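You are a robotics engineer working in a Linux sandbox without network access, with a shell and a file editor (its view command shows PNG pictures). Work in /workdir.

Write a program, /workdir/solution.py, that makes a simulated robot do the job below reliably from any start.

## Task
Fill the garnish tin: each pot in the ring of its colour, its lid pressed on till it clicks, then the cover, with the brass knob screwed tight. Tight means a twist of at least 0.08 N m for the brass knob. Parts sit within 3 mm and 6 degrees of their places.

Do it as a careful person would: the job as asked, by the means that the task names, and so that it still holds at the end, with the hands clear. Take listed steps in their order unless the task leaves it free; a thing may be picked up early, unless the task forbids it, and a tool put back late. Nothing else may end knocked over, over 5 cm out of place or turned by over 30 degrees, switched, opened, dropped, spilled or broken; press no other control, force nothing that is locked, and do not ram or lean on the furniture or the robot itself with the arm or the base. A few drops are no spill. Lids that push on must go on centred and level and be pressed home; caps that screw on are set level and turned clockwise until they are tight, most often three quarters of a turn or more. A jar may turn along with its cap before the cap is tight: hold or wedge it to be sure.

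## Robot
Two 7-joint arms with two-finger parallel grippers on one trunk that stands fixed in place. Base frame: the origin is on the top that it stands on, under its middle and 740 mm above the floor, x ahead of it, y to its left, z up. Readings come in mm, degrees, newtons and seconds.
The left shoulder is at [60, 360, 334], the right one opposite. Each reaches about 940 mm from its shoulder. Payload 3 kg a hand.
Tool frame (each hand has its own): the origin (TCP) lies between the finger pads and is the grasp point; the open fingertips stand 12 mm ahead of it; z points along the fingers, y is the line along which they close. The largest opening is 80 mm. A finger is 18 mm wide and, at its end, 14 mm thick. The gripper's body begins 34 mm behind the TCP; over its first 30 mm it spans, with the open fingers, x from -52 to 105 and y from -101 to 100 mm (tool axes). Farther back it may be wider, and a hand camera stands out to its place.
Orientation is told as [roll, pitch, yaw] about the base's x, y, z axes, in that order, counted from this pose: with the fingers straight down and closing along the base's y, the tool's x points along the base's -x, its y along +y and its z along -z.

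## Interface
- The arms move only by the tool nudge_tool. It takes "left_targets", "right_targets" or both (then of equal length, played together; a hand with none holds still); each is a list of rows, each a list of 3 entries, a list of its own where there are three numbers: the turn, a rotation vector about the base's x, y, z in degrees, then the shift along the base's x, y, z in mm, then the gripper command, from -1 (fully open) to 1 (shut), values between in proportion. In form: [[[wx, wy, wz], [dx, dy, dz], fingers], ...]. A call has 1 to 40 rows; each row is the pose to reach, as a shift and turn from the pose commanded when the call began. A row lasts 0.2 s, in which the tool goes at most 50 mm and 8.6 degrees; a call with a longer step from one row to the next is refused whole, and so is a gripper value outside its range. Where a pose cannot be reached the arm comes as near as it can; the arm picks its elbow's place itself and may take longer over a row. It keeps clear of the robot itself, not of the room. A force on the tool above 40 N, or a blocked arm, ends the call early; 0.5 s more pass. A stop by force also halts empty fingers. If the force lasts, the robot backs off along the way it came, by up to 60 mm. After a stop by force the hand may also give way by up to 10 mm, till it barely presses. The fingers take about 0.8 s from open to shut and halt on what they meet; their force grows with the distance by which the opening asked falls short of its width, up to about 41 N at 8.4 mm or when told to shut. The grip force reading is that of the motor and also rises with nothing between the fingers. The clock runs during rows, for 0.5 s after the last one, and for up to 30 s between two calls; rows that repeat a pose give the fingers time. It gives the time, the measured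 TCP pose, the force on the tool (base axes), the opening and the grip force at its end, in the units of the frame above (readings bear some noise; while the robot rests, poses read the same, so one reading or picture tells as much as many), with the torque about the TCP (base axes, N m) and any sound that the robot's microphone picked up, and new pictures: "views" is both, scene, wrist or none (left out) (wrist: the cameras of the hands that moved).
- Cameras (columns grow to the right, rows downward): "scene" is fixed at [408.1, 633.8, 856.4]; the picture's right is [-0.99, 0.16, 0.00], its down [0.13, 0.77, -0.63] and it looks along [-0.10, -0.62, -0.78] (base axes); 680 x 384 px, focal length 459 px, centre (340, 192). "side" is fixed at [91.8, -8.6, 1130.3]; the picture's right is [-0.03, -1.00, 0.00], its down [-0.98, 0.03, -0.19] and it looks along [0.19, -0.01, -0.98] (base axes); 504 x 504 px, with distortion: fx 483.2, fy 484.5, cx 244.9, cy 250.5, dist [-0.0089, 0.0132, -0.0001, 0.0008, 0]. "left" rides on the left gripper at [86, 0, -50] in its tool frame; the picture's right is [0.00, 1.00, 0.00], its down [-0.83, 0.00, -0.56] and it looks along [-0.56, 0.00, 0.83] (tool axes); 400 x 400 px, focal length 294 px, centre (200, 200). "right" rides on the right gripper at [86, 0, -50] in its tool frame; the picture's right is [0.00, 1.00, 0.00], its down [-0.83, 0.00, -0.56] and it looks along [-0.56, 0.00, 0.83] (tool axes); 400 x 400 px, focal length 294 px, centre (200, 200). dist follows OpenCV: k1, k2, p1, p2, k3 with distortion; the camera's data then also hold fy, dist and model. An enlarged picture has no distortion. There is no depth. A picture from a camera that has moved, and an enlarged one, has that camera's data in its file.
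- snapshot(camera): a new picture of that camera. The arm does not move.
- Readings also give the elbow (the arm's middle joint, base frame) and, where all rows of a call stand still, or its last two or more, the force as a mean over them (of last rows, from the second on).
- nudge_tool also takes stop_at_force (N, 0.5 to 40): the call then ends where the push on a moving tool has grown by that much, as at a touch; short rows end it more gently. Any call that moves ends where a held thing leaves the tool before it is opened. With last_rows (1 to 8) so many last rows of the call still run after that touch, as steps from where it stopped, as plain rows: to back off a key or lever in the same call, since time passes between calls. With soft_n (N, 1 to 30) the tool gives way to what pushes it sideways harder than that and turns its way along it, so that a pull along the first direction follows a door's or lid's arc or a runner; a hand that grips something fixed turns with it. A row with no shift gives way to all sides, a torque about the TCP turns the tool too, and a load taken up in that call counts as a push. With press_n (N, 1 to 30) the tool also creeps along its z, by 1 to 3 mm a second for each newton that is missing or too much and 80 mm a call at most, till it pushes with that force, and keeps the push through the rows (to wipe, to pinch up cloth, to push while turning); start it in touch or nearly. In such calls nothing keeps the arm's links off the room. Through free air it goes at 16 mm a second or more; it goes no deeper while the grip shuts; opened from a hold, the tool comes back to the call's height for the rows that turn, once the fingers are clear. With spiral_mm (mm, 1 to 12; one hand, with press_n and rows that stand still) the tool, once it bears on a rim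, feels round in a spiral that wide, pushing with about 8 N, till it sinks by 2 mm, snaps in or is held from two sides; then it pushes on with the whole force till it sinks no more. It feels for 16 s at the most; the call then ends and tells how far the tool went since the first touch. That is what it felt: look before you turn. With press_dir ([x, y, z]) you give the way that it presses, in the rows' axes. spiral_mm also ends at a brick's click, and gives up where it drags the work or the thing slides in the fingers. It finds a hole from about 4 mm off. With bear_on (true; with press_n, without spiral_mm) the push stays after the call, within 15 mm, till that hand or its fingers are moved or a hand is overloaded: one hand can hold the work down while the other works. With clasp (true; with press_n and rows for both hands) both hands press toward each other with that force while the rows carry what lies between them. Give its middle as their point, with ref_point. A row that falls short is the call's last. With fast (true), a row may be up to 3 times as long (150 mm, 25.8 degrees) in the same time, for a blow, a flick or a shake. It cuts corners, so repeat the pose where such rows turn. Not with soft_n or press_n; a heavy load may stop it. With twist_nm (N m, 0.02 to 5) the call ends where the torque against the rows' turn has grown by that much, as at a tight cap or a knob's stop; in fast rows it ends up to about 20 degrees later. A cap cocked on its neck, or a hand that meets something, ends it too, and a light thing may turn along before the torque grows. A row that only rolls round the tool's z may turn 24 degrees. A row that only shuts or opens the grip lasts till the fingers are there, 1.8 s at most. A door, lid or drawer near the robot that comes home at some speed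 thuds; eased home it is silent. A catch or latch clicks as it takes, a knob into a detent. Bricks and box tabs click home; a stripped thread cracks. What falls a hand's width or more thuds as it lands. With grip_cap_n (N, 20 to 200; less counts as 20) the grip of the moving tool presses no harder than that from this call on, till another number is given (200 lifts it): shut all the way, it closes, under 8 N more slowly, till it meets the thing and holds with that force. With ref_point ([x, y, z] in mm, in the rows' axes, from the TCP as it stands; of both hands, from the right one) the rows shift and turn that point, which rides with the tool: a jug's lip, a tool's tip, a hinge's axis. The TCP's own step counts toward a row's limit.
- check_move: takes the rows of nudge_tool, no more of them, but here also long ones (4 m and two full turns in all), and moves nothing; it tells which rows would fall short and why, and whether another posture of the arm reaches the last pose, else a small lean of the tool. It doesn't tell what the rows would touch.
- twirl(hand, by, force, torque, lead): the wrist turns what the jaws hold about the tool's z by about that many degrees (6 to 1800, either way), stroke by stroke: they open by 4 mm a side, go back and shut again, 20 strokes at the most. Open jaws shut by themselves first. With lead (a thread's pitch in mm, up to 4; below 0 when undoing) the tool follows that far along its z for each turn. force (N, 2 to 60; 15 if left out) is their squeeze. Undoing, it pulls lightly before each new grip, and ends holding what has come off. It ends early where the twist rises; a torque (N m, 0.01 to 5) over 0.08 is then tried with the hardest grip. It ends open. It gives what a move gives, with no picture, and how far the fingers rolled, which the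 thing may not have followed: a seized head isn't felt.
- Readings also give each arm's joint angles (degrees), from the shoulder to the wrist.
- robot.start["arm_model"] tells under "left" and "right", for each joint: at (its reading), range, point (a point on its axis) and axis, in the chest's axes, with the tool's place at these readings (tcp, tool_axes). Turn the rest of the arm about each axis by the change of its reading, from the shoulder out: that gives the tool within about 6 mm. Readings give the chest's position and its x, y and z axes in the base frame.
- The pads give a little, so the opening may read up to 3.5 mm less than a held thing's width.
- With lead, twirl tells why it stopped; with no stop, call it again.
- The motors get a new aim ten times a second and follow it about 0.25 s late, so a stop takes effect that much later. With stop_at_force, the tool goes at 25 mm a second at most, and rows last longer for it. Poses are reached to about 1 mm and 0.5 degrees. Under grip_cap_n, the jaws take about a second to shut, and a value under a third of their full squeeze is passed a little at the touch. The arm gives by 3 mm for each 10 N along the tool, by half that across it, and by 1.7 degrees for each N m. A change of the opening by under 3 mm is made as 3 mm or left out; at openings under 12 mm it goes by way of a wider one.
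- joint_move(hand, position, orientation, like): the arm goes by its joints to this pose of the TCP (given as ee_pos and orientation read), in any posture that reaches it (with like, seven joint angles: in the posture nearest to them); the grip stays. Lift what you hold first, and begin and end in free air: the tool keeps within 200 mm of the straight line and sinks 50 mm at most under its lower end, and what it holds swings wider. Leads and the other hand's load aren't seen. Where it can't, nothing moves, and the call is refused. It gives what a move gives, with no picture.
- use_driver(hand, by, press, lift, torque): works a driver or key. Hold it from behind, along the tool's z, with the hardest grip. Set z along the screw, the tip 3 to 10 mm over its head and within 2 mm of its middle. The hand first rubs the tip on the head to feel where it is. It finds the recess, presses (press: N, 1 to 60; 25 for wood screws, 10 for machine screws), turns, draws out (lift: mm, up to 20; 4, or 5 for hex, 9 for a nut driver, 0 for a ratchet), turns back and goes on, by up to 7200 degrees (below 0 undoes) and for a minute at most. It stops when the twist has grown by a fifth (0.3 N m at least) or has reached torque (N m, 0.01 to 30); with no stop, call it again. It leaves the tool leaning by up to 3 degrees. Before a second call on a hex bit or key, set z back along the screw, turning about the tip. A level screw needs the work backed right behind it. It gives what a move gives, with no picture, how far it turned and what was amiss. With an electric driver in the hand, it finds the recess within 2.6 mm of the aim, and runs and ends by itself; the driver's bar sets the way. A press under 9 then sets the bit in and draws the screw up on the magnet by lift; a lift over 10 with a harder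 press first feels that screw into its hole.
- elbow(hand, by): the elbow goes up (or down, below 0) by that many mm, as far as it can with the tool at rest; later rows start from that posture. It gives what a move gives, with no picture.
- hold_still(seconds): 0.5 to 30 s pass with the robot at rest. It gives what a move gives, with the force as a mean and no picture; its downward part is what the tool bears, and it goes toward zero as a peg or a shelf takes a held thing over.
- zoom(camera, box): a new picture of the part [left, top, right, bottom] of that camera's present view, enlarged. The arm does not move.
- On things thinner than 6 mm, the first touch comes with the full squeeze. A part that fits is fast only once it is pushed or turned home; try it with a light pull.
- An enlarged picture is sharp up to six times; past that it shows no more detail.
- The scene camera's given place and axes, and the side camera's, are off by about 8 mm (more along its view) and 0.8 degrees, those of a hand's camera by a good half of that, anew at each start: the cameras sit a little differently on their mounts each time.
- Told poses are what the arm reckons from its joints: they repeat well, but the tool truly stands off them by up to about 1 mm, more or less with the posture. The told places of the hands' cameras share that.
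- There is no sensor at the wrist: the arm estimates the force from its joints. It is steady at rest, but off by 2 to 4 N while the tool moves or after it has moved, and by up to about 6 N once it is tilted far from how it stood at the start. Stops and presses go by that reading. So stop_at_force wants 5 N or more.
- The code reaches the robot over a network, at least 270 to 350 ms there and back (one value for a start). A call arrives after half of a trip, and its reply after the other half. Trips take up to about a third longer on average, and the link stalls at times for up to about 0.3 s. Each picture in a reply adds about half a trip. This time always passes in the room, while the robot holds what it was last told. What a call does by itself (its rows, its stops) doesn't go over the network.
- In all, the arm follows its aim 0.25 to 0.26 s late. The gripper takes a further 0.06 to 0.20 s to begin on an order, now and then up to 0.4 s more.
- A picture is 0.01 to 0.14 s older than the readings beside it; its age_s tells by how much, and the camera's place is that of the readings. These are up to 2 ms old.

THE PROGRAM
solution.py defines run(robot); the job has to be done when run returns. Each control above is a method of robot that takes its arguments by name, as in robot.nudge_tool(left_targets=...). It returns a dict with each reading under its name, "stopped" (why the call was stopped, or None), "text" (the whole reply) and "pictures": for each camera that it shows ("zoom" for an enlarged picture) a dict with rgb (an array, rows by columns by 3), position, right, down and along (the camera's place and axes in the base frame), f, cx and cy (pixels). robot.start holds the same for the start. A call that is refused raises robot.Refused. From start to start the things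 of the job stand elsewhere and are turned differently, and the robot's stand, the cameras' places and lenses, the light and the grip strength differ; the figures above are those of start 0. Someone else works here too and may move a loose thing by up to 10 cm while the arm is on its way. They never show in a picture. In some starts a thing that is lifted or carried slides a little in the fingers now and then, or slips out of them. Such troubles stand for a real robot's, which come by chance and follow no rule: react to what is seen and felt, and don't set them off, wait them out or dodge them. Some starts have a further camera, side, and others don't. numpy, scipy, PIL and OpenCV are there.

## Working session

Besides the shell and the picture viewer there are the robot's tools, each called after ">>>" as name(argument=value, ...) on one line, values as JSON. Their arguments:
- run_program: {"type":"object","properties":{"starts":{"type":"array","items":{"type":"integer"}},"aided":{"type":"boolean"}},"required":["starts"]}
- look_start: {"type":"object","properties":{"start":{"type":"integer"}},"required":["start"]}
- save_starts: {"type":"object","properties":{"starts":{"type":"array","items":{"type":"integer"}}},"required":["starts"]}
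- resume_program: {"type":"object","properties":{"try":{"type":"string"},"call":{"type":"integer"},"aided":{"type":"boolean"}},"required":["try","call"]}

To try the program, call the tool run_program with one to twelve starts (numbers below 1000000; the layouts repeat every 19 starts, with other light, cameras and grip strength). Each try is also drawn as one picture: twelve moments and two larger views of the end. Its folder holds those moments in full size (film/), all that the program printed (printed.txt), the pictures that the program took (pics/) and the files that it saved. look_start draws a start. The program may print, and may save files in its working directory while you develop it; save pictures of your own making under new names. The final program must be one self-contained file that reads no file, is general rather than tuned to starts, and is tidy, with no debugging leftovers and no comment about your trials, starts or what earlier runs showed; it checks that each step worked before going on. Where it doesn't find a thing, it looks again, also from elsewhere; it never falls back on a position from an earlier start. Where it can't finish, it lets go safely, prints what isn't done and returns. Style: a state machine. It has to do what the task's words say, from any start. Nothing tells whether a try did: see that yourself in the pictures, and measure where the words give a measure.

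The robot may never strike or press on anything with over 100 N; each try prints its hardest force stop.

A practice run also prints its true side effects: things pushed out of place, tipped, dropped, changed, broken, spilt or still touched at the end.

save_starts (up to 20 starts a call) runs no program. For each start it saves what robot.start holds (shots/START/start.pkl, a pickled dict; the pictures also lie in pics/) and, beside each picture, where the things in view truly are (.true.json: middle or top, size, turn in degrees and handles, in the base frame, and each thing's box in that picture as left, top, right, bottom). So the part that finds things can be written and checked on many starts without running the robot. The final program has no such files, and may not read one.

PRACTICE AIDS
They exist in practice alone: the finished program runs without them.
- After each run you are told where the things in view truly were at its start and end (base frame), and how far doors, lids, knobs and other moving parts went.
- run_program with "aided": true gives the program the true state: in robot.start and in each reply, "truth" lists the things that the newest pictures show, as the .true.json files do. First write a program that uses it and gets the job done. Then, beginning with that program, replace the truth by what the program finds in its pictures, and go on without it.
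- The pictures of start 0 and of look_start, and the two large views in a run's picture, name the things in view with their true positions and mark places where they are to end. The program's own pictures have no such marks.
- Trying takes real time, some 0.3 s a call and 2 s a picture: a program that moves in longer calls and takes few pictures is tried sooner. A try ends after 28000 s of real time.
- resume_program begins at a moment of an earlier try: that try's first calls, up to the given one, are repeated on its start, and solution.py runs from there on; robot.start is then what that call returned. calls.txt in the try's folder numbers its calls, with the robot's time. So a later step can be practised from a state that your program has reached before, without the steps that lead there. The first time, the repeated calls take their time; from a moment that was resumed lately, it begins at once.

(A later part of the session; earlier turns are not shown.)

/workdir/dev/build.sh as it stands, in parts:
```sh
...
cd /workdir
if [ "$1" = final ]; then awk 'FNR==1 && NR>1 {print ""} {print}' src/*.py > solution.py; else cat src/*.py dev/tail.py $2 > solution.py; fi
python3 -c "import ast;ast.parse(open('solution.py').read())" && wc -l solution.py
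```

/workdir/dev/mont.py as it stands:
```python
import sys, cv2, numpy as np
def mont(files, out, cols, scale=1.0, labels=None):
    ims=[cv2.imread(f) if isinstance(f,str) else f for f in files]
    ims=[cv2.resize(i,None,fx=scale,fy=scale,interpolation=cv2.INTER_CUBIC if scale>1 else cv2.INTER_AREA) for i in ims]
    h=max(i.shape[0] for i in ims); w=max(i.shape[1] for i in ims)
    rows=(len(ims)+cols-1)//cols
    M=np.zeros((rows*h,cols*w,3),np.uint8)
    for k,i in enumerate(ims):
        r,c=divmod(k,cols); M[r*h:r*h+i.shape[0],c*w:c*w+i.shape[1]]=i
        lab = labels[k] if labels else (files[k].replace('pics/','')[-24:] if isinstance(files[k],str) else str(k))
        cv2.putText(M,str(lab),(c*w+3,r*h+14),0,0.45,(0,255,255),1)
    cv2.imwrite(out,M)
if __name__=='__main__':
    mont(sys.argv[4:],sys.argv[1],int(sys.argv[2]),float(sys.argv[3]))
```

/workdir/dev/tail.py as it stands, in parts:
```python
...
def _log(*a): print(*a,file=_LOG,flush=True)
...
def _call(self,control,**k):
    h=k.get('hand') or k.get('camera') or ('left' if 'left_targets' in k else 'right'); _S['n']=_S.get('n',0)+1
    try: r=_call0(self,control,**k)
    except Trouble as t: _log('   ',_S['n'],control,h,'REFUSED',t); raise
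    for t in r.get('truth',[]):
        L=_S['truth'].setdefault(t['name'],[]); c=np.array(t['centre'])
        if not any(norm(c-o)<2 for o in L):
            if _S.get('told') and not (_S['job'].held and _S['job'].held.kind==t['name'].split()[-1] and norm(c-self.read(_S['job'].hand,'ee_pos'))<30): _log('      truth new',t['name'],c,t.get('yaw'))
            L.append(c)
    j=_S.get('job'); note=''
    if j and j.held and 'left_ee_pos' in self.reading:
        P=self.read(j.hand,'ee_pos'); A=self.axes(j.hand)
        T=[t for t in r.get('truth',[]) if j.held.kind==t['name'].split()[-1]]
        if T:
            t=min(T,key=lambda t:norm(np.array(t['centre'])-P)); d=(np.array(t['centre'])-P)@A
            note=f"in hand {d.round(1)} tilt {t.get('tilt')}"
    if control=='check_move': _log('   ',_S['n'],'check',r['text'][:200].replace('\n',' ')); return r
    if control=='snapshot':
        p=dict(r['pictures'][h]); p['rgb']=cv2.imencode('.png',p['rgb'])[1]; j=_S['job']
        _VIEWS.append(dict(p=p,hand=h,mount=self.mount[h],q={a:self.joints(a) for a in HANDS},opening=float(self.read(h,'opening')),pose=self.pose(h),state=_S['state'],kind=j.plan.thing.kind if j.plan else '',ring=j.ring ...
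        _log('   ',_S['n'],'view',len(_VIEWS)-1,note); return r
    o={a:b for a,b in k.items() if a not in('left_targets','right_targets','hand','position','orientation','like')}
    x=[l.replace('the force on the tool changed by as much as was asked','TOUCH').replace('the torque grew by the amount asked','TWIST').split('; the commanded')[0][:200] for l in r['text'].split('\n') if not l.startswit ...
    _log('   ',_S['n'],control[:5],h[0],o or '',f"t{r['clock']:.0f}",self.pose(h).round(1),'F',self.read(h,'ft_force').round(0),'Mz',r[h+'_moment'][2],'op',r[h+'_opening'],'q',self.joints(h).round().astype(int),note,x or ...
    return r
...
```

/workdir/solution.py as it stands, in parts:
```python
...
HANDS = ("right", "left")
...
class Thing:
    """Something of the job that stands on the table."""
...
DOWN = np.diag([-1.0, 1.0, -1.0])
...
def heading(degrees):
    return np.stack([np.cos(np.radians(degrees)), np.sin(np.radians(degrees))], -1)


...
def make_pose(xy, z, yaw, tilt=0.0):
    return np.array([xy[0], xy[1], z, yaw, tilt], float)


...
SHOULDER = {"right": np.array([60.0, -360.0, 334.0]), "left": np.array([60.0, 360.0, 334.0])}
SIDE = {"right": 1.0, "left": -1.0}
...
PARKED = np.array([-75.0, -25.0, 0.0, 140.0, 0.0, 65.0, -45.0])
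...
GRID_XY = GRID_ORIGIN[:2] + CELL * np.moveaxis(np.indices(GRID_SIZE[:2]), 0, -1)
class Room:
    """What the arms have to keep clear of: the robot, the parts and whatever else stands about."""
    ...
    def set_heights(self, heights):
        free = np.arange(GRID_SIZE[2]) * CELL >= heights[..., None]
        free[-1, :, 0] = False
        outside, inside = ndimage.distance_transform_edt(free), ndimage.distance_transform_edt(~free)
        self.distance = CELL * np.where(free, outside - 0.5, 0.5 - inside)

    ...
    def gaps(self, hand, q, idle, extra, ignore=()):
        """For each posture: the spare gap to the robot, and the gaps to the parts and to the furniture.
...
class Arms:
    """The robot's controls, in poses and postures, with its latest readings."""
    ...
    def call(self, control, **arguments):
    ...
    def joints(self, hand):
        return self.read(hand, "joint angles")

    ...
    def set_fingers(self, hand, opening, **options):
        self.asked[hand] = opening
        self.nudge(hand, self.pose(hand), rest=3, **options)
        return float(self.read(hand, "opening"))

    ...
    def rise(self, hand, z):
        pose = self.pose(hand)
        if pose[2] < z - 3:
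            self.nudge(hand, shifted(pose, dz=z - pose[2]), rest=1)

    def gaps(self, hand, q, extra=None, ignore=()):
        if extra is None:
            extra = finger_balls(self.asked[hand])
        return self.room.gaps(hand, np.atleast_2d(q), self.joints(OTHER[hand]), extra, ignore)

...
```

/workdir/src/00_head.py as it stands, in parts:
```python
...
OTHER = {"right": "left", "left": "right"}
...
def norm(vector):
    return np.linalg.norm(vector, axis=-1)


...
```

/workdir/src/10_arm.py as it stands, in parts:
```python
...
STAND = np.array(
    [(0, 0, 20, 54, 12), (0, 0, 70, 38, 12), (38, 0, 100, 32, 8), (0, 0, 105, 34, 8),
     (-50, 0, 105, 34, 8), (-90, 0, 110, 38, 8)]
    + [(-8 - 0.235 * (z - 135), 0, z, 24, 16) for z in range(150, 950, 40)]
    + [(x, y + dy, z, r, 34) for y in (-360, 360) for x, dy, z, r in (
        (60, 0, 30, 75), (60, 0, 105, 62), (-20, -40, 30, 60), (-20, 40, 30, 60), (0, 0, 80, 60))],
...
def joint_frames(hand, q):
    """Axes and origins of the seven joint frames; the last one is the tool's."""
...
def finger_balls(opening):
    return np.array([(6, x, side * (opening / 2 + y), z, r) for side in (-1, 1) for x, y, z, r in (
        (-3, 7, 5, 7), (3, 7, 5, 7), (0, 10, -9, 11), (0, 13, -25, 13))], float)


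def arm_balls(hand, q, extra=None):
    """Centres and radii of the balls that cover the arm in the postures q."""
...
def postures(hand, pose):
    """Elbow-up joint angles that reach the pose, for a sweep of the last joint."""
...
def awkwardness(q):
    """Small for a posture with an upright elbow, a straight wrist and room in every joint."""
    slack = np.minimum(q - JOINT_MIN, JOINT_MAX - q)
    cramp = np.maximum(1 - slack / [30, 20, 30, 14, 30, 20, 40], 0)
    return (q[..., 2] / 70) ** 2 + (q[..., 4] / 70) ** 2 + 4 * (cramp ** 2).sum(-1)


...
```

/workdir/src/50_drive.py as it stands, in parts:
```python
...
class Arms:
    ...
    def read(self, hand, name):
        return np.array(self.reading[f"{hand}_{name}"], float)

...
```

```bash
cd /workdir; n=$(grep -n -m1 "TROUBLE" runs/016_start1/log.txt | cut -d: -f1); sed -n "$((n-62)),$((n+10))p" runs/016_start1/log.txt | cut -c1-220
```

```text
    307 nudge l  t576 [ 349.4  156.1  110.2 -116.1    0.1] F [ 0.  0. -1.] Mz 0.11 op 12.7 q [ 54  -3 -20 164  -4  19 -78] in hand [-0.3 -0.3 13.2] tilt 0 
AIM [460s]
    308 view 83 in hand [ 0.2  0.6 13.2] tilt 0
      locate tin [354.38  90.19] 0.0 12.0 -> [355.    89.59] 0.41
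      locate_tin [354.38  90.19  34.  ] 12.0 -> [355.    89.59  33.  ] 0.41
      locate pot [351.55 155.5 ] 4.0 2.5 -> [352.28 154.95] 0.36
      locate_load lid [349.4 156.1 110.2 243.9   0.1] -> [-0.29 -0.61] 0.39
    309 nudge l  t578 [ 352.5  155.   109.9 -116.9   -0.2] F [-1.  2. -1.] Mz 0.04 op 12.7 q [ 55  -3 -21 164  -2  19 -80] in hand [-0.2 -0.4 12.9] tilt 0 
PRESS_ON [462s]
    310 nudge l  t579 [ 352.6  154.9   63.9 -116.9    0.1] F [-0. -1.  2.] Mz 0.05 op 12.7 q [ 59   8 -20 162  16  10 -93] in hand [-0.2 -0.6 12.9] tilt 0 
    311 nudge l {'stop_at_force': 6} t581 [ 352.5  155.2   58.6 -116.9    0.1] F [-1.  1.  3.] Mz 0.24 op 12.7 q [ 57  10 -18 162  18   9 -95] in hand [ 0.   0.5 13.6] tilt 0 ['stopped in row 5 (left hand): TOUCH']
    312 nudge l {'press_n': 22} t584 [ 352.7  155.1   57.2 -117.     0. ] F [-5.  3. 22.] Mz 0.16 op 12.7 q [ 57  10 -17 162  19   9 -96] in hand [ 0.   0.3 13.2] tilt 0 ['heard: snap']
    313 nudge l  t585 [ 352.6  155.1   57.5 -117.     0.1] F [-0. -1.  1.] Mz 0.14 op 12.7 q [ 57  10 -17 162  19   9 -95] in hand [-0.4 -0.5 13.5] tilt 0 
CHECK [473s]
    314 nudge l  t586 [ 352.6  155.1   57.5 -116.9    0.1] F [ 0. -1.  0.] Mz 0.14 op 20.7 q [ 57  10 -17 162  19   9 -95] in hand [-0.4 -0.5 13.5] tilt 0 
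    315 nudge l  t588 [ 352.4  155.4  109.4 -117.    -0.2] F [-2. -0. -1.] Mz 0.1 op 20.7 q [ 62  -3 -28 164  -4  19 -80]  
    316 view 84 
      locate tin [355.    89.59] 0.0 12.0 -> [354.71  89.51] 0.44
      locate_tin [355.    89.59  33.  ] 12.0 -> [354.71  89.51  32.5 ] 0.44
      locate lid [351.83 155.44] 34.0 8.0 -> [352.32 155.11] 0.41
CHOOSE [477s]
  plan  lid left grip [114. -47.  23. 180.   0.] hover [114. -47.] to [296. 120.  57. 122.   0.]  ring 3
APPROACH [478s]
    317 nudge l  t591 [ 352.4  155.2  109.3 -117.     0.1] F [ 1. -1. -2.] Mz 0.16 op 29.6 q [ 61  -3 -28 164  -5  19 -79]  
    318 joint l  t593 [ 114.2  -46.5  109.4 -180.3   -0.1] F [2. 2. 1.] Mz 0.02 op 29.6 q [  94    4  -11  154    2   21 -100]  
    319 view 85 
      locate lid [114.45 -46.56] 0.0 14.0 -> [116.23 -46.82] 0.57
    320 check every row is in reach
GRASP [481s]
    321 nudge l  t595 [ 116.6  -47.1   44.6 -180.     0. ] F [-1. -1.  1.] Mz 0.02 op 29.6 q [ 77  17   4 152  -5  11 -94]  
    322 nudge l {'stop_at_force': 8} t597 [ 115.9  -46.6   22.9 -180.     0. ] F [ 1. -0.  2.] Mz 0.09 op 29.6 q [ 76  21   4 151 -10   8 -90]  
    323 nudge l {'grip_cap_n': 200.0} t599 [ 115.9  -46.5   22.9 -179.9    0. ] F [1. 0. 3.] Mz 0.1 op 12.7 q [ 76  21   4 151 -10   8 -90]  
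    324 view 86 in hand [ 0.1 -0.5 12.9] tilt 0
    325 nudge l  t601 [ 114.8  -46.4  109.8 -179.9    0. ] F [-0.  1. -1.] Mz 0.03 op 12.7 q [ 70   4  12 154  -2  22 -96] in hand [ 0.2 -0.4 12.8] tilt 0 
CARRY [487s]
    326 nudge l  t604 [ 295.8  120.3  109.9 -237.6    0.1] F [-2. -0. -1.] Mz 0.0 op 12.7 q [  42   -6    4  168    2   18 -193] in hand [-0.5 -0.6 12.9] tilt 0 
AIM [490s]
    327 view 87 in hand [-0.5 -0.6 12.9] tilt 0
      locate tin [354.71  89.51] 0.0 12.0 -> [354.58  88.95] 0.4
      locate_tin [354.71  89.51  32.5 ] 12.0 -> [354.58  88.95  32.5 ] 0.4
      locate pot [296.04 119.43] 4.0 2.5 -> [296.49 119.13] 0.39
      locate_load lid [295.8 120.3 109.9 122.4   0.1] -> [-0.36 -0.35] 0.45
    328 nudge l  t606 [ 296.4  118.4  109.6 -237.5    0. ] F [-1.  2. -1.] Mz 0.05 op 12.7 q [  42   -5    4  167    2   18 -193] in hand [-0.7 -0.  12.6] tilt 0 
PRESS_ON [492s]
    329 nudge l  t608 [ 296.9  119.3   64.2 -237.5   -0.1] F [ 1.  1. -0.] Mz 0.08 op 12.7 q [  42    6    3  166   -4    8 -189] in hand [-0.5 -0.4 13.2] tilt 0 
    330 nudge l {'stop_at_force': 6} t610 [ 296.6  119.2   57.2 -237.5    0. ] F [ 1.  2. -2.] Mz 0.2 op 12.7 q [  46    8    0  166   -1    7 -191] in hand [-0.5 -0.7 12.2] tilt 0 ['heard: snap', 'stopped in row 5 (left
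    331 nudge l {'press_n': 22} t612 [ 297.2  118.4   56.7 -237.5    0.2] F [-2.  3. 19.] Mz 0.18 op 12.7 q [  44    8    1  166    0    6 -192] in hand [-0.7 -0.2 12.7] tilt 0 
    332 nudge l  t614 [ 296.9  118.5   56.8 -237.4    0.3] F [ 3. -0.  4.] Mz 0.17 op 12.7 q [  44    8    1  166    0    6 -192] in hand [-0.4 -0.4 12.8] tilt 0 
    333 nudge l {'press_n': 30} t616 [ 297.1  118.1   55.5 -237.4    0.3] F [-2.  8. 31.] Mz 0.11 op 12.7 q [  45    8    0  166   -1    6 -191] in hand [-0.9 -0.4 11.5] tilt 0 
    334 nudge l  t617 [ 296.9  118.2   55.5 -237.4    0.2] F [3. 2. 4.] Mz 0.15 op 12.7 q [  45    8    0  166   -1    6 -191] in hand [-0.7 -0.5 11.5] tilt 0 
      truth new garnish tin [355.  88.  30.] -90.0
      truth new candied fruit pot [356.  88.  22.] 72.0
      truth new pistachio pot [355.  23.  22.] 125.0
      truth new coconut pot [412.  55.  22.] -25.0
      truth new raisin pot [413. 120.  22.] 137.0
      truth new cashew pot [356. 153.  22.] -36.0
      truth new almond pot [299. 121.  22.] 173.0
      truth new pot lid [356.  88.  44.] -82.0
      truth new pot lid [413. 120.  44.] 154.0
      truth new pot lid [356. 153.  44.] 106.0
    335 nudge l {'press_n': 30, 'spiral_mm': 3} t634 [ 299.8  120.    55.6 -237.5   -0.1] F [-5.  6.  9.] Mz 0.15 op 12.7 q [  40    8    4  165   -4    7 -190] in hand [-1.3  0.1 11.6] tilt 0 ['the left tool went since 
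    336 nudge l  t636 [ 299.7  119.7   55.6 -237.5   -0.1] F [-0.  3. -0.] Mz 0.16 op 12.7 q [  40    8    4  165   -4    7 -190] in hand [-1.5 -0.1 11.6] tilt 0 
TROUBLE the lid does not click
RECOVER [538s]
    337 view 88 in hand [-1.5 -0.1 11.6] tilt 0
      truth new almond pot [300. 120.  76.] 174.0
    338 nudge l  t638 [ 300.6  118.9  109.3 -237.1   -0.1] F [-1.  0. -2.] Mz 0.0 op 12.7 q [  38   -5    8  167    2   18 -193] in hand [-1.2 -0.1 11.3] tilt 0 
    339 view 89 in hand [-1.2 -0.1 11.3] tilt 0
FINISH [541s]
    340 nudge l  t640 [ 300.6  118.8  109.2 -237.1   -0.1] F [-1.  0. -2.] Mz -0.01 op 20.7 q [  38   -5    8  167    2   18 -193] in hand [-4.   0.6 65.2] tilt 0 
    341 nudge l  t642 [ 299.5  118.9  250.2 -237.1   -0.1] F [ 1.  3. -2.] Mz -0.05 op 20.7 q [  40  -31    6  162    4   49 -195]  
END 543
```

```bash
cd /workdir; f=runs/016_start3/log.txt; n=$(grep -n -m1 "TROUBLE" $f | cut -d: -f1); sed -n "$((n-16)),$((n+6))p" $f | cut -c1-220; grep -n -E "plan |TROUBLE|^\['" $f | cut -c1-330
```

```text
    69 joint l  t154 [379.4 -17.2 320.4 -53.6 -15.1] F [-0. -1. -0.] Mz 0.09 op 64.0 q [ 53 -15  -4 142   4  38  -7]  
    70 joint_move left REFUSED joint_move was refused: it found no way there; nothing moved
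    71 joint l  t156 [ 165.  -143.2  229.9 -120.2    0.4] F [-1. -1. -1.] Mz 0.07 op 64.0 q [ 68   2  10 132  -1  46 -41]  
    72 nudge l  t160 [  45.3 -141.4  109.6 -119.8   -0.2] F [-0.  0.  0.] Mz -0.03 op 64.0 q [ 34  27  55 135 -40  35   0]  
    73 view 26 
      locate pot [  45.06 -142.43] 0.0 14.0 -> [  43.28 -145.34] 0.43
    74 check every row is in reach
GRASP [126s]
    75 nudge l  t162 [  43.7 -145.7   61.2 -119.8   -0.3] F [ 0.  2. -1.] Mz 0.05 op 64.0 q [ 42  34  46 132 -48  32   5]  
    76 nudge l {'stop_at_force': 8} t164 [  43.1 -144.9   30.1 -120.3   -0.2] F [-1. -0. -0.] Mz -0.02 op 64.0 q [ 45  38  40 130 -53  30   8]  
    77 nudge l {'grip_cap_n': 25.0} t166 [  43.1 -145.3   30.3 -120.2    0.4] F [-1. -1. -1.] Mz 0.0 op 47.0 q [ 46  38  41 130 -53  30   8]  
    78 view 27 in hand [-0.7  0.3 12.3] tilt 0
    79 nudge l  t168 [  45.1 -141.9  109.4 -120.2   -0.3] F [-0.  2. -1.] Mz 0.08 op 47.0 q [ 34  27  54 135 -40  35  -1] in hand [-0.9  0.5 12.4] tilt 1 
CARRY [132s]
      truth new candied fruit pot [202. -30.  24.] 151.0
    80 nudge l  t172 [ 305.2   60.1  110.  -155.3    0. ] F [-1.  0. -2.] Mz 0.15 op 19.1 q [-39  19  80 156 -44  28 -74] in hand [-131.4   38.3   86.2] tilt 90 ['stopped in row 11 (left hand): the held thing left the to
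TROUBLE the left hand did not arrive (stopped in row 11 (left hand): the held thing left the tool; the commanded pose is now the measured one)
RECOVER [135s]
    81 nudge l  t173 [ 305.2   60.   109.9 -155.4    0.3] F [-0.  0. -2.] Mz 0.11 op 54.1 q [-38  19  80 156 -44  28 -74]  
    82 view 28 
SURVEY [137s]
    83 nudge l  t175 [ 305.4   60.   169.9 -155.4    0. ] F [-0.  1. -2.] Mz 0.12 op 54.1 q [-62  27 107 156 -42  41 -75]  
    84 nudge l  t177 [ 305.4   59.8  169.9 -155.4    0.2] F [ 0.  1. -2.] Mz 0.15 op 80.0 q [-62  27 107 155 -42  41 -75]  
70:['red', 'purple', 'yellow', 'blue', 'pink', 'green', 'white'] tin[339.  86.] cover[346. 368.] purplepot[ 459. -134.] yellowpot[ 558. -323.] pinkpot[ 466. -329.] bluepot[ 610. -222.] whitepot[ 302. -314.] greenpot[ 473. -232.] redpot[  45. -142.] knob[ 381. -349.] lid[ 350. -234.] lid[ 380. -149.] lid[187. 425.] lid[115. -59.]
72:  plan red pot left grip [  45. -142.   30.  240.    0.] hover [  45. -142.] to [339.  86.  34. 200.   0.]  ring 0
95:TROUBLE the left hand did not arrive (stopped in row 11 (left hand): the held thing left the tool; the commanded pose is now the measured one)
145:['red', 'purple', 'yellow', 'blue', 'pink', 'green', 'white'] tin[338.  82.] cover[346. 368.] yellowpot[ 558. -323.] pinkpot[ 466. -329.] bluepot[ 609. -222.] whitepot[ 302. -315.] purplepot[ 459. -135.] greenpot[ 474. -232.] knob[ 381. -350.] lid[ 350. -234.] lid[ 216. -168.] lid[ 380. -149.] lid[186. 425.] lid[114. -58.] l
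147:  plan pink pot right grip [ 466. -329.   30.  150.    0.] hover [ 466. -329.] to [276.  60.  34. 199.   0.]  ring 4
181:  plan white pot left grip [ 302. -315.   30.    0.    0.] hover [ 302. -315.] to [390.  43.  34. -40.   0.]  ring 6
221:  plan purple pot right grip [ 459. -135.   30.   45.    0.] hover [ 459. -135.] to [400. 108.  34.  20.   0.]  ring 1
257:  plan green pot right grip [ 474. -232.   30.   75.    0.] hover [ 474. -232.] to [327.  22.  34. 260.   0.]  ring 5
294:  plan yellow pot right grip [ 558. -323.   30.  150.    0.] hover [ 558. -323.] to [351. 152.  34.  80.   0.]  ring 2
328:  plan blue pot right grip [ 609. -222.   32.   45.  -12.] hover [ 609. -222.] to [ 610. -320.   32.   45.  -12.] aside ring 3
351:  plan blue pot right grip [ 610. -320.   30.    0.    0.] hover [ 610. -320.] to [288. 130.  34. 140.   0.]  ring 3
429:['red', 'purple', 'yellow', 'blue', 'pink', 'green', 'white'] tin[337.  86.] cover[346. 368.] knob[ 381. -349.] lid[ 380. -148.] lid[ 350. -233.] lid[187. 425.] lid[114. -59.] lid[189. 278.] lid[ 216. -167.] lid[102. 102.]
475:['red', 'purple', 'yellow', 'blue', 'pink', 'green', 'white'] tin[344.  90.] cover[346. 368.] knob[ 381. -349.] lid[114. -60.] lid[ 216. -168.] lid[ 379. -149.] lid[ 350. -234.] lid[186. 425.] lid[103. 102.] lid[189. 278.]
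519:['red', 'purple', 'yellow', 'blue', 'pink', 'green', 'white'] tin[336.  84.] cover[346. 367.] knob[ 382. -350.] lid[ 350. -234.] lid[113. -59.] lid[187. 425.] lid[ 380. -148.] lid[ 217. -168.] lid[189. 278.] lid[106. 105.]
563:['red', 'purple', 'yellow', 'blue', 'pink', 'green', 'white'] tin[344.  85.] cover[346. 368.] knob[ 382. -350.] lid[ 350. -233.] lid[ 380. -149.] lid[114. -58.] lid[188. 424.] lid[189. 279.] lid[104. 103.] lid[ 217. -167.]
607:['red', 'purple', 'yellow', 'blue', 'pink', 'green', 'white'] tin[338.  86.] cover[346. 368.] redpot[200. -26.] knob[ 381. -350.] lid[ 350. -234.] lid[ 380. -148.] lid[ 217. -167.] lid[107. 102.] lid[114. -59.] lid[187. 425.] lid[189. 278.]
609:  plan red pot left grip [200. -26.  30.  15.   0.] hover [200. -26.] to [338.  86.  34. -39.   0.]  ring 0
623:TROUBLE the fingers closed to 56 mm on the pot
675:['red', 'purple', 'yellow', 'blue', 'pink', 'green', 'white'] tin[341.  87.] cover[346. 368.] redpot[236.  20.] knob[ 382. -350.] lid[ 380. -149.] lid[102. 102.] lid[ 350. -233.] lid[189. 278.] lid[187. 425.] lid[115. -58.] lid[ 217. -167.]
677:  plan red pot right grip [236.  20.  32. 210.  12.] hover [236.  20.] to [220. -40.  32. 180.  12.] aside ring 0
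701:  plan red pot right grip [221. -40.  30.  30.   0.] hover [221. -40.] to [341.  87.  34.  20.   0.]  ring 0
734:  plan  lid right grip [ 350. -233.   23.  150.    0.] hover [ 377. -221.] to [340.  88.  57. 170.   0.]  ring 0
768:TROUBLE the lid does not click
```

```bash
cd /workdir; f=runs/016_start5/log.txt; n=$(grep -n -m1 "TROUBLE" $f | cut -d: -f1); sed -n "$((n-10)),$((n+3))p" $f | cut -c1-220; grep -n -E "plan |TROUBLE" $f | head -16| cut -c1-200
```

```text
      locate pot [ 404.18 -177.06] 4.0 8.0 -> [ 404.07 -176.62] 0.41
CHOOSE [367s]
  plan blue pot left grip [ 224. -455.   33.   45.   24.] hover [ 263. -447.] to [ 320. -260.   33.   90.   24.] aside ring 3
APPROACH [369s]
    265 nudge l  t480 [ 403.7 -177.6  109.9  -95.1   -0.2] F [ 0. -1.  2.] Mz -0.06 op 64.3 q [ 42  34  16 107 -14  41 -29]  
    266 joint_move left REFUSED joint_move was refused: it found no way there; nothing moved
    267 joint l  t483 [ 476.2 -380.8  462.2  -40.9  -35.1] F [ 0. -3. -3.] Mz -0.03 op 64.3 q [57 37  4 62  9 40 22]  
    268 joint_move left REFUSED joint_move was refused: it found no way there; nothing moved
    269 joint l  t486 [ 322.7 -347.2  170.2   45.    24. ] F [1. 1. 0.] Mz -0.12 op 64.3 q [ 74  44 -11  81  38  53  89]  
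    270 nudge l  t489 [ 286.9 -405.6  134.8   45.    23.9] F [ 1.  0. -1.] Mz -0.04 op 64.3 q [ 44  64  42  67 -18  50 119]  ['left hand out of reach, approached as far as the arm can: row 3 (row 3: the arm would meet th
TROUBLE the left hand did not arrive (out of reach)
RECOVER [375s]
    271 nudge l  t491 [ 287.6 -405.4  134.9   45.    24. ] F [ 0.  0. -0.] Mz -0.01 op 54.3 q [ 44  64  42  67 -18  50 119]  
    272 view 59 
72:  plan red pot left grip [ 227. -117.   32.  315.  -12.] hover [ 227. -117.] to [ 230. -150.   32.  315.  -12.] aside ring 0
96:  plan red pot left grip [ 230. -151.   30.  330.    0.] hover [ 230. -151.] to [ 410. -112.   34.  325.    0.]  ring 0
129:  plan white pot left grip [ 314. -288.   30.  195.    0.] hover [ 314. -288.] to [ 464. -150.   34.  325.    0.]  ring 6
167:  plan purple pot right grip [ 472. -366.   30.   30.    0.] hover [ 472. -366.] to [470. -83.  34.  25.   0.]  ring 1
204:  plan green pot left grip [ 267. -371.   30.  180.    0.] hover [ 305. -360.] to [ 404. -178.   34.  265.    0.]  ring 5
220:  plan green pot left grip [ 268. -370.   30.  300.    0.] hover [ 306. -359.] to [ 404. -178.   34.  265.    0.]  ring 5
232:  plan green pot left grip [ 267. -370.   30.  120.    0.] hover [ 306. -359.] to [ 404. -178.   34.  265.    0.]  ring 5
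245:  plan green pot left grip [ 268. -370.   30.  240.    0.] hover [ 306. -359.] to [ 404. -178.   34.  265.    0.]  ring 5
258:  plan green pot left grip [ 268. -370.   30.   15.    0.] hover [ 306. -359.] to [ 404. -178.   34.  -95.    0.]  ring 5
271:  plan yellow pot right grip [ 447. -457.   30.  120.    0.] hover [ 447. -457.] to [416. -47.  34.  85.   0.]  ring 2
307:  plan pink pot right grip [ 585. -465.   30.   60.    0.] hover [ 585. -465.] to [ 351. -140.   34.   25.    0.]  ring 4
342:  plan green pot left grip [ 265. -370.   32.  225.  -12.] hover [ 265. -370.] to [ 230. -150.   32.  315.  -12.] aside ring 5
371:  plan green pot left grip [ 230. -151.   30.    0.    0.] hover [ 230. -151.] to [ 404. -178.   34.  -95.    0.]  ring 5
404:  plan blue pot left grip [ 224. -455.   33.   45.   24.] hover [ 263. -447.] to [ 320. -260.   33.   90.   24.] aside ring 3
412:TROUBLE the left hand did not arrive (out of reach)
462:  plan blue pot left grip [ 223. -455.   33.   45.   24.] hover [ 263. -447.] to [ 230. -150.   33.   45.   24.] aside ring 3
```

```bash
cd /workdir; cat > dev/t20.py <<'EOF'
exec(open('/workdir/dev/lib.py').read())
def pairs(hand,q,idle=np.array([-72,-25,-3,140,-1,65,-44.]),op=64.):
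    c,r=arm_balls(hand,np.array(q,float),finger_balls(op)); o,ro=arm_balls(OTHER[hand],idle,finger_balls(80.))
    D=norm(c[:,None]-o)-r[:,None]-ro; i,j=np.unravel_index(D.argmin(),D.shape)
    S=norm(c[7:,None]-STAND[:,:3])-r[7:,None]-STAND[:,3]; a,b=np.unravel_index(S.argmin(),S.shape)
    return f'other {D.min():.0f} (ball {i}-{j})  stand {S.min():.0f} (ball {a+7}-{b} {STAND[b,:3]}) elbow {joint_frames(hand,np.array(q,float))[1][2].round()}'
def best(hand,pose):
    q=postures(hand,np.array(pose,float)); return q[awkwardness(q).argmin()]
for name,L in (('REF',[(291,-343,110),(300,-310,110),(350,-343,110),(230,-300,110),(250,-380,110),(291,-343,230)]),('acc',[(310,-280,110),(320,-250,110),(420,-320,110),(420,-250,110),(291,-343,260)])):
    for p in L:
        q=best('left',[*p,180,0]); print(name,p,q.round(),pairs('left',q))
for q in ([34,69,61,73,-60,71,-143],[37,75,55,71,-62,64,-143],[44,64,42,67,-18,50,119],[34,27,55,135,-40,35,0],[45,38,40,130,-53,30,8],[77,24,1,122,0,34,-87],[77,34,1,120,-2,26,-86],[78,21,10,132,9,18,-41],[89,24,1,134,11,-2,-11],[65,31,-1,99,1,50,-176],[62,41,3,92,-3,47,66],[62,51,3,90,-4,40,66],[74,44,-11,81,38,53,89],[94,4,-11,154,2,21,-100]): print('was',q,pairs('left',q))
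EOF
python3 dev/t20.py; cat dev/x1.py | head -40
```

```text
REF (291, -343, 110) [  72.   49.    0.   77.   -0.   54. -108.] other 48 (ball 22-6)  stand 116 (ball 13-13 [-77.33   0.   430.  ]) elbow [152.  82. 477.]
REF (300, -310, 110) [  72.   44.   -3.   87.    2.   49. -111.] other 66 (ball 23-6)  stand 122 (ball 13-14 [-86.72   0.   470.  ]) elbow [148.  96. 504.]
REF (350, -343, 110) [  65.   54.    3.   68.   -3.   58. -111.] other 97 (ball 22-6)  stand 139 (ball 13-12 [-67.92   0.   390.  ]) elbow [182.  82. 453.]
REF (230, -300, 110) [  76.   39.   -1.   96.    1.   45. -105.] other 5 (ball 24-6)  stand 74 (ball 29-27 [  60. -360.  105.]) elbow [123. 105. 528.]
REF (250, -380, 110) [  77.   55.   -1.   67.    1.   58. -105.] other -0 (ball 22-6)  stand 82 (ball 29-27 [  60. -360.  105.]) elbow [133.  63. 448.]
REF (291, -343, 230) [  71.   41.    1.   74.   -0.   66. -108.] other 59 (ball 29-6)  stand 127 (ball 13-14 [-86.72   0.   470.  ]) elbow [145. 106. 520.]
acc (310, -280, 110) [  68.   40.    1.   94.   -1.   46. -111.] other 86 (ball 24-6)  stand 143 (ball 13-14 [-86.72   0.   470.  ]) elbow [158. 113. 524.]
acc (320, -250, 110) [  68.   36.   -2.  101.    1.   43. -114.] other 106 (ball 24-6)  stand 149 (ball 13-15 [-96.12   0.   510.  ]) elbow [155. 126. 541.]
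acc (420, -320, 110) [  61.   56.    2.   64.   -2.   60. -117.] other 161 (ball 22-6)  stand 153 (ball 7-32 [ 60. 360. 105.]) elbow [208.  89. 441.]
acc (420, -250, 110) [  59.   43.    1.   88.   -1.   49. -120.] other 188 (ball 22-6)  stand 162 (ball 7-32 [ 60. 360. 105.]) elbow [203. 123. 507.]
acc (291, -343, 260) [  71.   39.    1.   72.   -0.   69. -108.] other 51 (ball 29-6)  stand 129 (ball 13-14 [-86.72   0.   470.  ]) elbow [143. 110. 527.]
was [34, 69, 61, 73, -60, 71, -143] other 64 (ball 24-6)  stand 94 (ball 42-27 [  60. -360.  105.]) elbow [276. 127. 410.]
was [37, 75, 55, 71, -62, 64, -143] other 71 (ball 24-6)  stand 75 (ball 42-26 [  60. -360.   30.]) elbow [273. 115. 370.]
was [44, 64, 42, 67, -18, 50, 119] other 88 (ball 27-6)  stand 113 (ball 42-27 [  60. -360.  105.]) elbow [245. 104. 417.]
was [34, 27, 55, 135, -40, 35, 0] other 89 (ball 24-7)  stand 48 (ball 32-7 [-20.92   0.   190.  ]) elbow [176. 200. 594.]
was [45, 38, 40, 130, -53, 30, 8] other 102 (ball 35-0)  stand 37 (ball 31-2 [ 38.   0. 100.]) elbow [195. 150. 544.]
was [77, 24, 1, 122, 0, 34, -87] other 41 (ball 24-6)  stand 86 (ball 42-27 [  60. -360.  105.]) elbow [104. 161. 589.]
was [77, 34, 1, 120, -2, 26, -86] other 49 (ball 24-6)  stand 67 (ball 35-27 [  60. -360.  105.]) elbow [114. 121. 550.]
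was [78, 21, 10, 132, 9, 18, -41] other 62 (ball 29-0)  stand 68 (ball 22-9 [-39.72   0.   270.  ]) elbow [ 85. 172. 600.]
was [89, 24, 1, 134, 11, -2, -11] other 45 (ball 29-0)  stand 40 (ball 22-8 [-30.32   0.   230.  ]) elbow [ 62. 156. 589.]
was [65, 31, -1, 99, 1, 50, -176] other 97 (ball 35-6)  stand 168 (ball 13-15 [-96.12   0.   510.  ]) elbow [160. 149. 562.]
was [62, 41, 3, 92, -3, 47, 66] other 135 (ball 23-6)  stand 154 (ball 31-27 [  60. -360.  105.]) elbow [183. 120. 518.]
was [62, 51, 3, 90, -4, 40, 66] other 146 (ball 24-6)  stand 136 (ball 31-26 [  60. -360.   30.]) elbow [196.  95. 469.]
was [74, 44, -11, 81, 38, 53, 89] other 100 (ball 31-6)  stand 126 (ball 13-14 [-86.72   0.   470.  ]) elbow [152.  97. 505.]
was [94, 4, -11, 154, 2, 21, -100] other 150 (ball 35-1)  stand 36 (ball 43-2 [ 38.   0. 100.]) elbow [ 69. 256. 644.]

def run(robot):
    room=Room(); a=Arms(robot,room); h='left'; a.asked[h]=64.
    np.set_printoptions(suppress=True,linewidth=200,precision=0)
    q0=a.joints(h)
    def jm(q,like=True):
        ax,o=joint_frames(h,q); ang=Rotation.from_matrix(ax[6]@DOWN).as_euler('xyz',degrees=True)
        try: a.call('joint_move',hand=h,position=o[6].tolist(),orientation=ang.tolist(),**({'like':q.tolist()} if like else {})); return True
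        except Trouble as t: return False
    def best(xy,z,yaw=180):
        q=postures(h,make_pose(xy,z,yaw)); return q[awkwardness(q).argmin()]
    for xy in ((291,-343),(300,-310),(310,-280),(320,-250),(350,-343),(420,-320),(230,-300),(250,-380),(420,-250)):
        q=best(xy,110); r=jm(q); print(xy,round(norm(xy-SHOULDER[h][:2])),q,r,a.joints(h) if r else '')
        if r: jm(q0)
    print('no like',jm(best((291,-343),110),False),a.joints(h)); jm(q0)
    print('steps',[jm(best((291,-343),z)) for z in (260,230,200,150,110)])
    jm(q0); print('from side',jm(best((330,-150),150)),jm(best((291,-343),110)))
```

View /workdir/runs/016_start5/film.png

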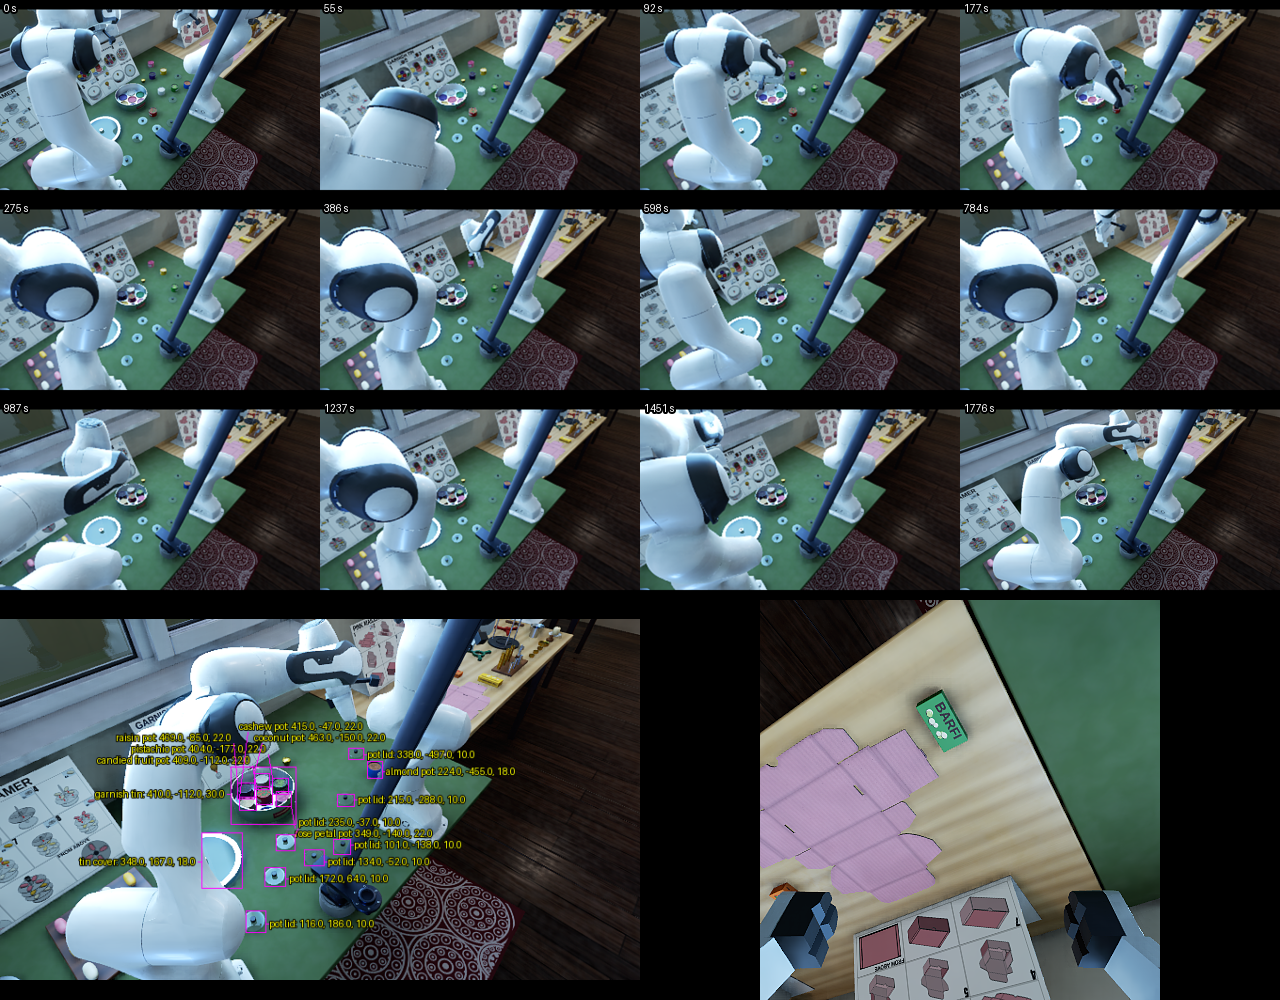

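```bash
cd /workdir; python3 - <<'EOF'
p='dev/tail.py'; s=open(p).read()
s=s.replace("""_S['n']=_S.get('n',0)+1
""","""_S['n']=_S.get('n',0)+1
    if _S['n']>2000 or _tm.time()-_S['t0']>3000: _log('WATCHDOG'); raise SystemExit
""")
open(p,'w').write(s)
EOF
cat > dev/x2.py <<'EOF'

import time,pickle
def run(robot):
    t0=time.time(); room=Room(); a=Arms(robot,room); rng=np.random.default_rng(int(np.asarray(robot.start['pictures']['scene']['rgb']).sum())); log=[]
    room.things=[Thing('tin',np.array([370.,-24])),Thing('cover',np.array([416.,239]))]
    H=np.where((GRID_XY[...,0]>520)&(GRID_XY[...,1]>-260),300.,0.); room.set_heights(H)
    def jm(h,q):
        ax,o=joint_frames(h,q); ang=Rotation.from_matrix(ax[6]@DOWN).as_euler('xyz',degrees=True)
        try: r=a.call('joint_move',hand=h,position=o[6].tolist(),orientation=ang.tolist(),like=q.tolist()); return 2 if r['stopped'] else 1
        except Trouble as t: return 0
    def samples(h,fam,n):
        out=[]; idle=a.joints(OTHER[h])
        while len(out)<n:
            if fam=='cross': xy=SHOULDER[OTHER[h]][:2]+rng.uniform(130,330)*heading(-SIDE[h]*rng.uniform(-35,110)); tilt=rng.choice([0,rng.uniform(-35,45)])
            elif fam=='stand': xy=rng.uniform(70,220)*heading(rng.uniform(-100,100)); tilt=rng.choice([0,rng.uniform(-35,45)])
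            else: xy=SHOULDER[h][:2]+rng.uniform(120,330)*heading(rng.uniform(-95,95)); tilt=rng.uniform(-40,55)
            q=postures(h,make_pose(xy,rng.uniform(60,130),rng.uniform(0,360),tilt))
            if not len(q): continue
            q=q[awkwardness(q)<awkwardness(q).min()+.6]; q=q[rng.integers(len(q))]
            if awkwardness(q)>5: continue
            g=room.gaps(h,q[None],idle,finger_balls(64.))[0]; c,r=arm_balls(h,q,finger_balls(64.))
            if -17<g[0]<(85 if fam=='cross' else 35) and g[1]>15 and g[2]>20 and (c[7:,2]-r[7:]).min()>44: out.append(q)
        return np.array(out)
    home=np.array([0,-15,0,145,0,50,0.])
    for h in HANDS: a.set_fingers(h,64.)
    jobs=[(h,f,q1) for f,q1 in (('cross',-75),('cross',rng.choice([-125,-30])),('stand',-75),('own',-75)) for h in HANDS]
    for h,fam,q1 in jobs:
        o=OTHER[h]; a.rise(o,200); a.rise(h,200)
        for arm in (h,o):
            if a.joints(arm)[0]>-20: jm(arm,np.array([10,-30,0,150,0,60,-10.]))
        for x in (-45,-75,q1): 
            if abs(a.joints(o)[0]-q1)>8: jm(o,np.r_[x,PARKED[1:]])
        if a.joints(h)[0]<-100: jm(h,PARKED)
        jm(h,np.array([-20,-30,0,150,0,60,-10.]))
        if fam!='own': jm(h,np.array([55,-5,0,135,0,50,-20.]))
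        Q=samples(h,fam,55 if fam=='cross' else 35); t1=time.time()
        while len(Q) and time.time()-t1<170:
            q0=a.joints(h); i=norm((Q-q0)*[1,2,1,2,1,1,.5]).argmin(); q=Q[i]; Q=np.delete(Q,i,0); t=time.time()
            r=jm(h,q); log.append((h,fam,q0,q,a.joints(o),r,a.joints(h),time.time()-t))
        print(h,fam,q1,a.joints(o).round(),[sum(l[5]==k for l in log if l[:2]==(h,fam)) for k in range(3)],round(time.time()-t0))
        pickle.dump(log,open('log.pkl','wb'))
EOF
cat src/*.py dev/x2.py > solution.py
```

```text
(no output)
```

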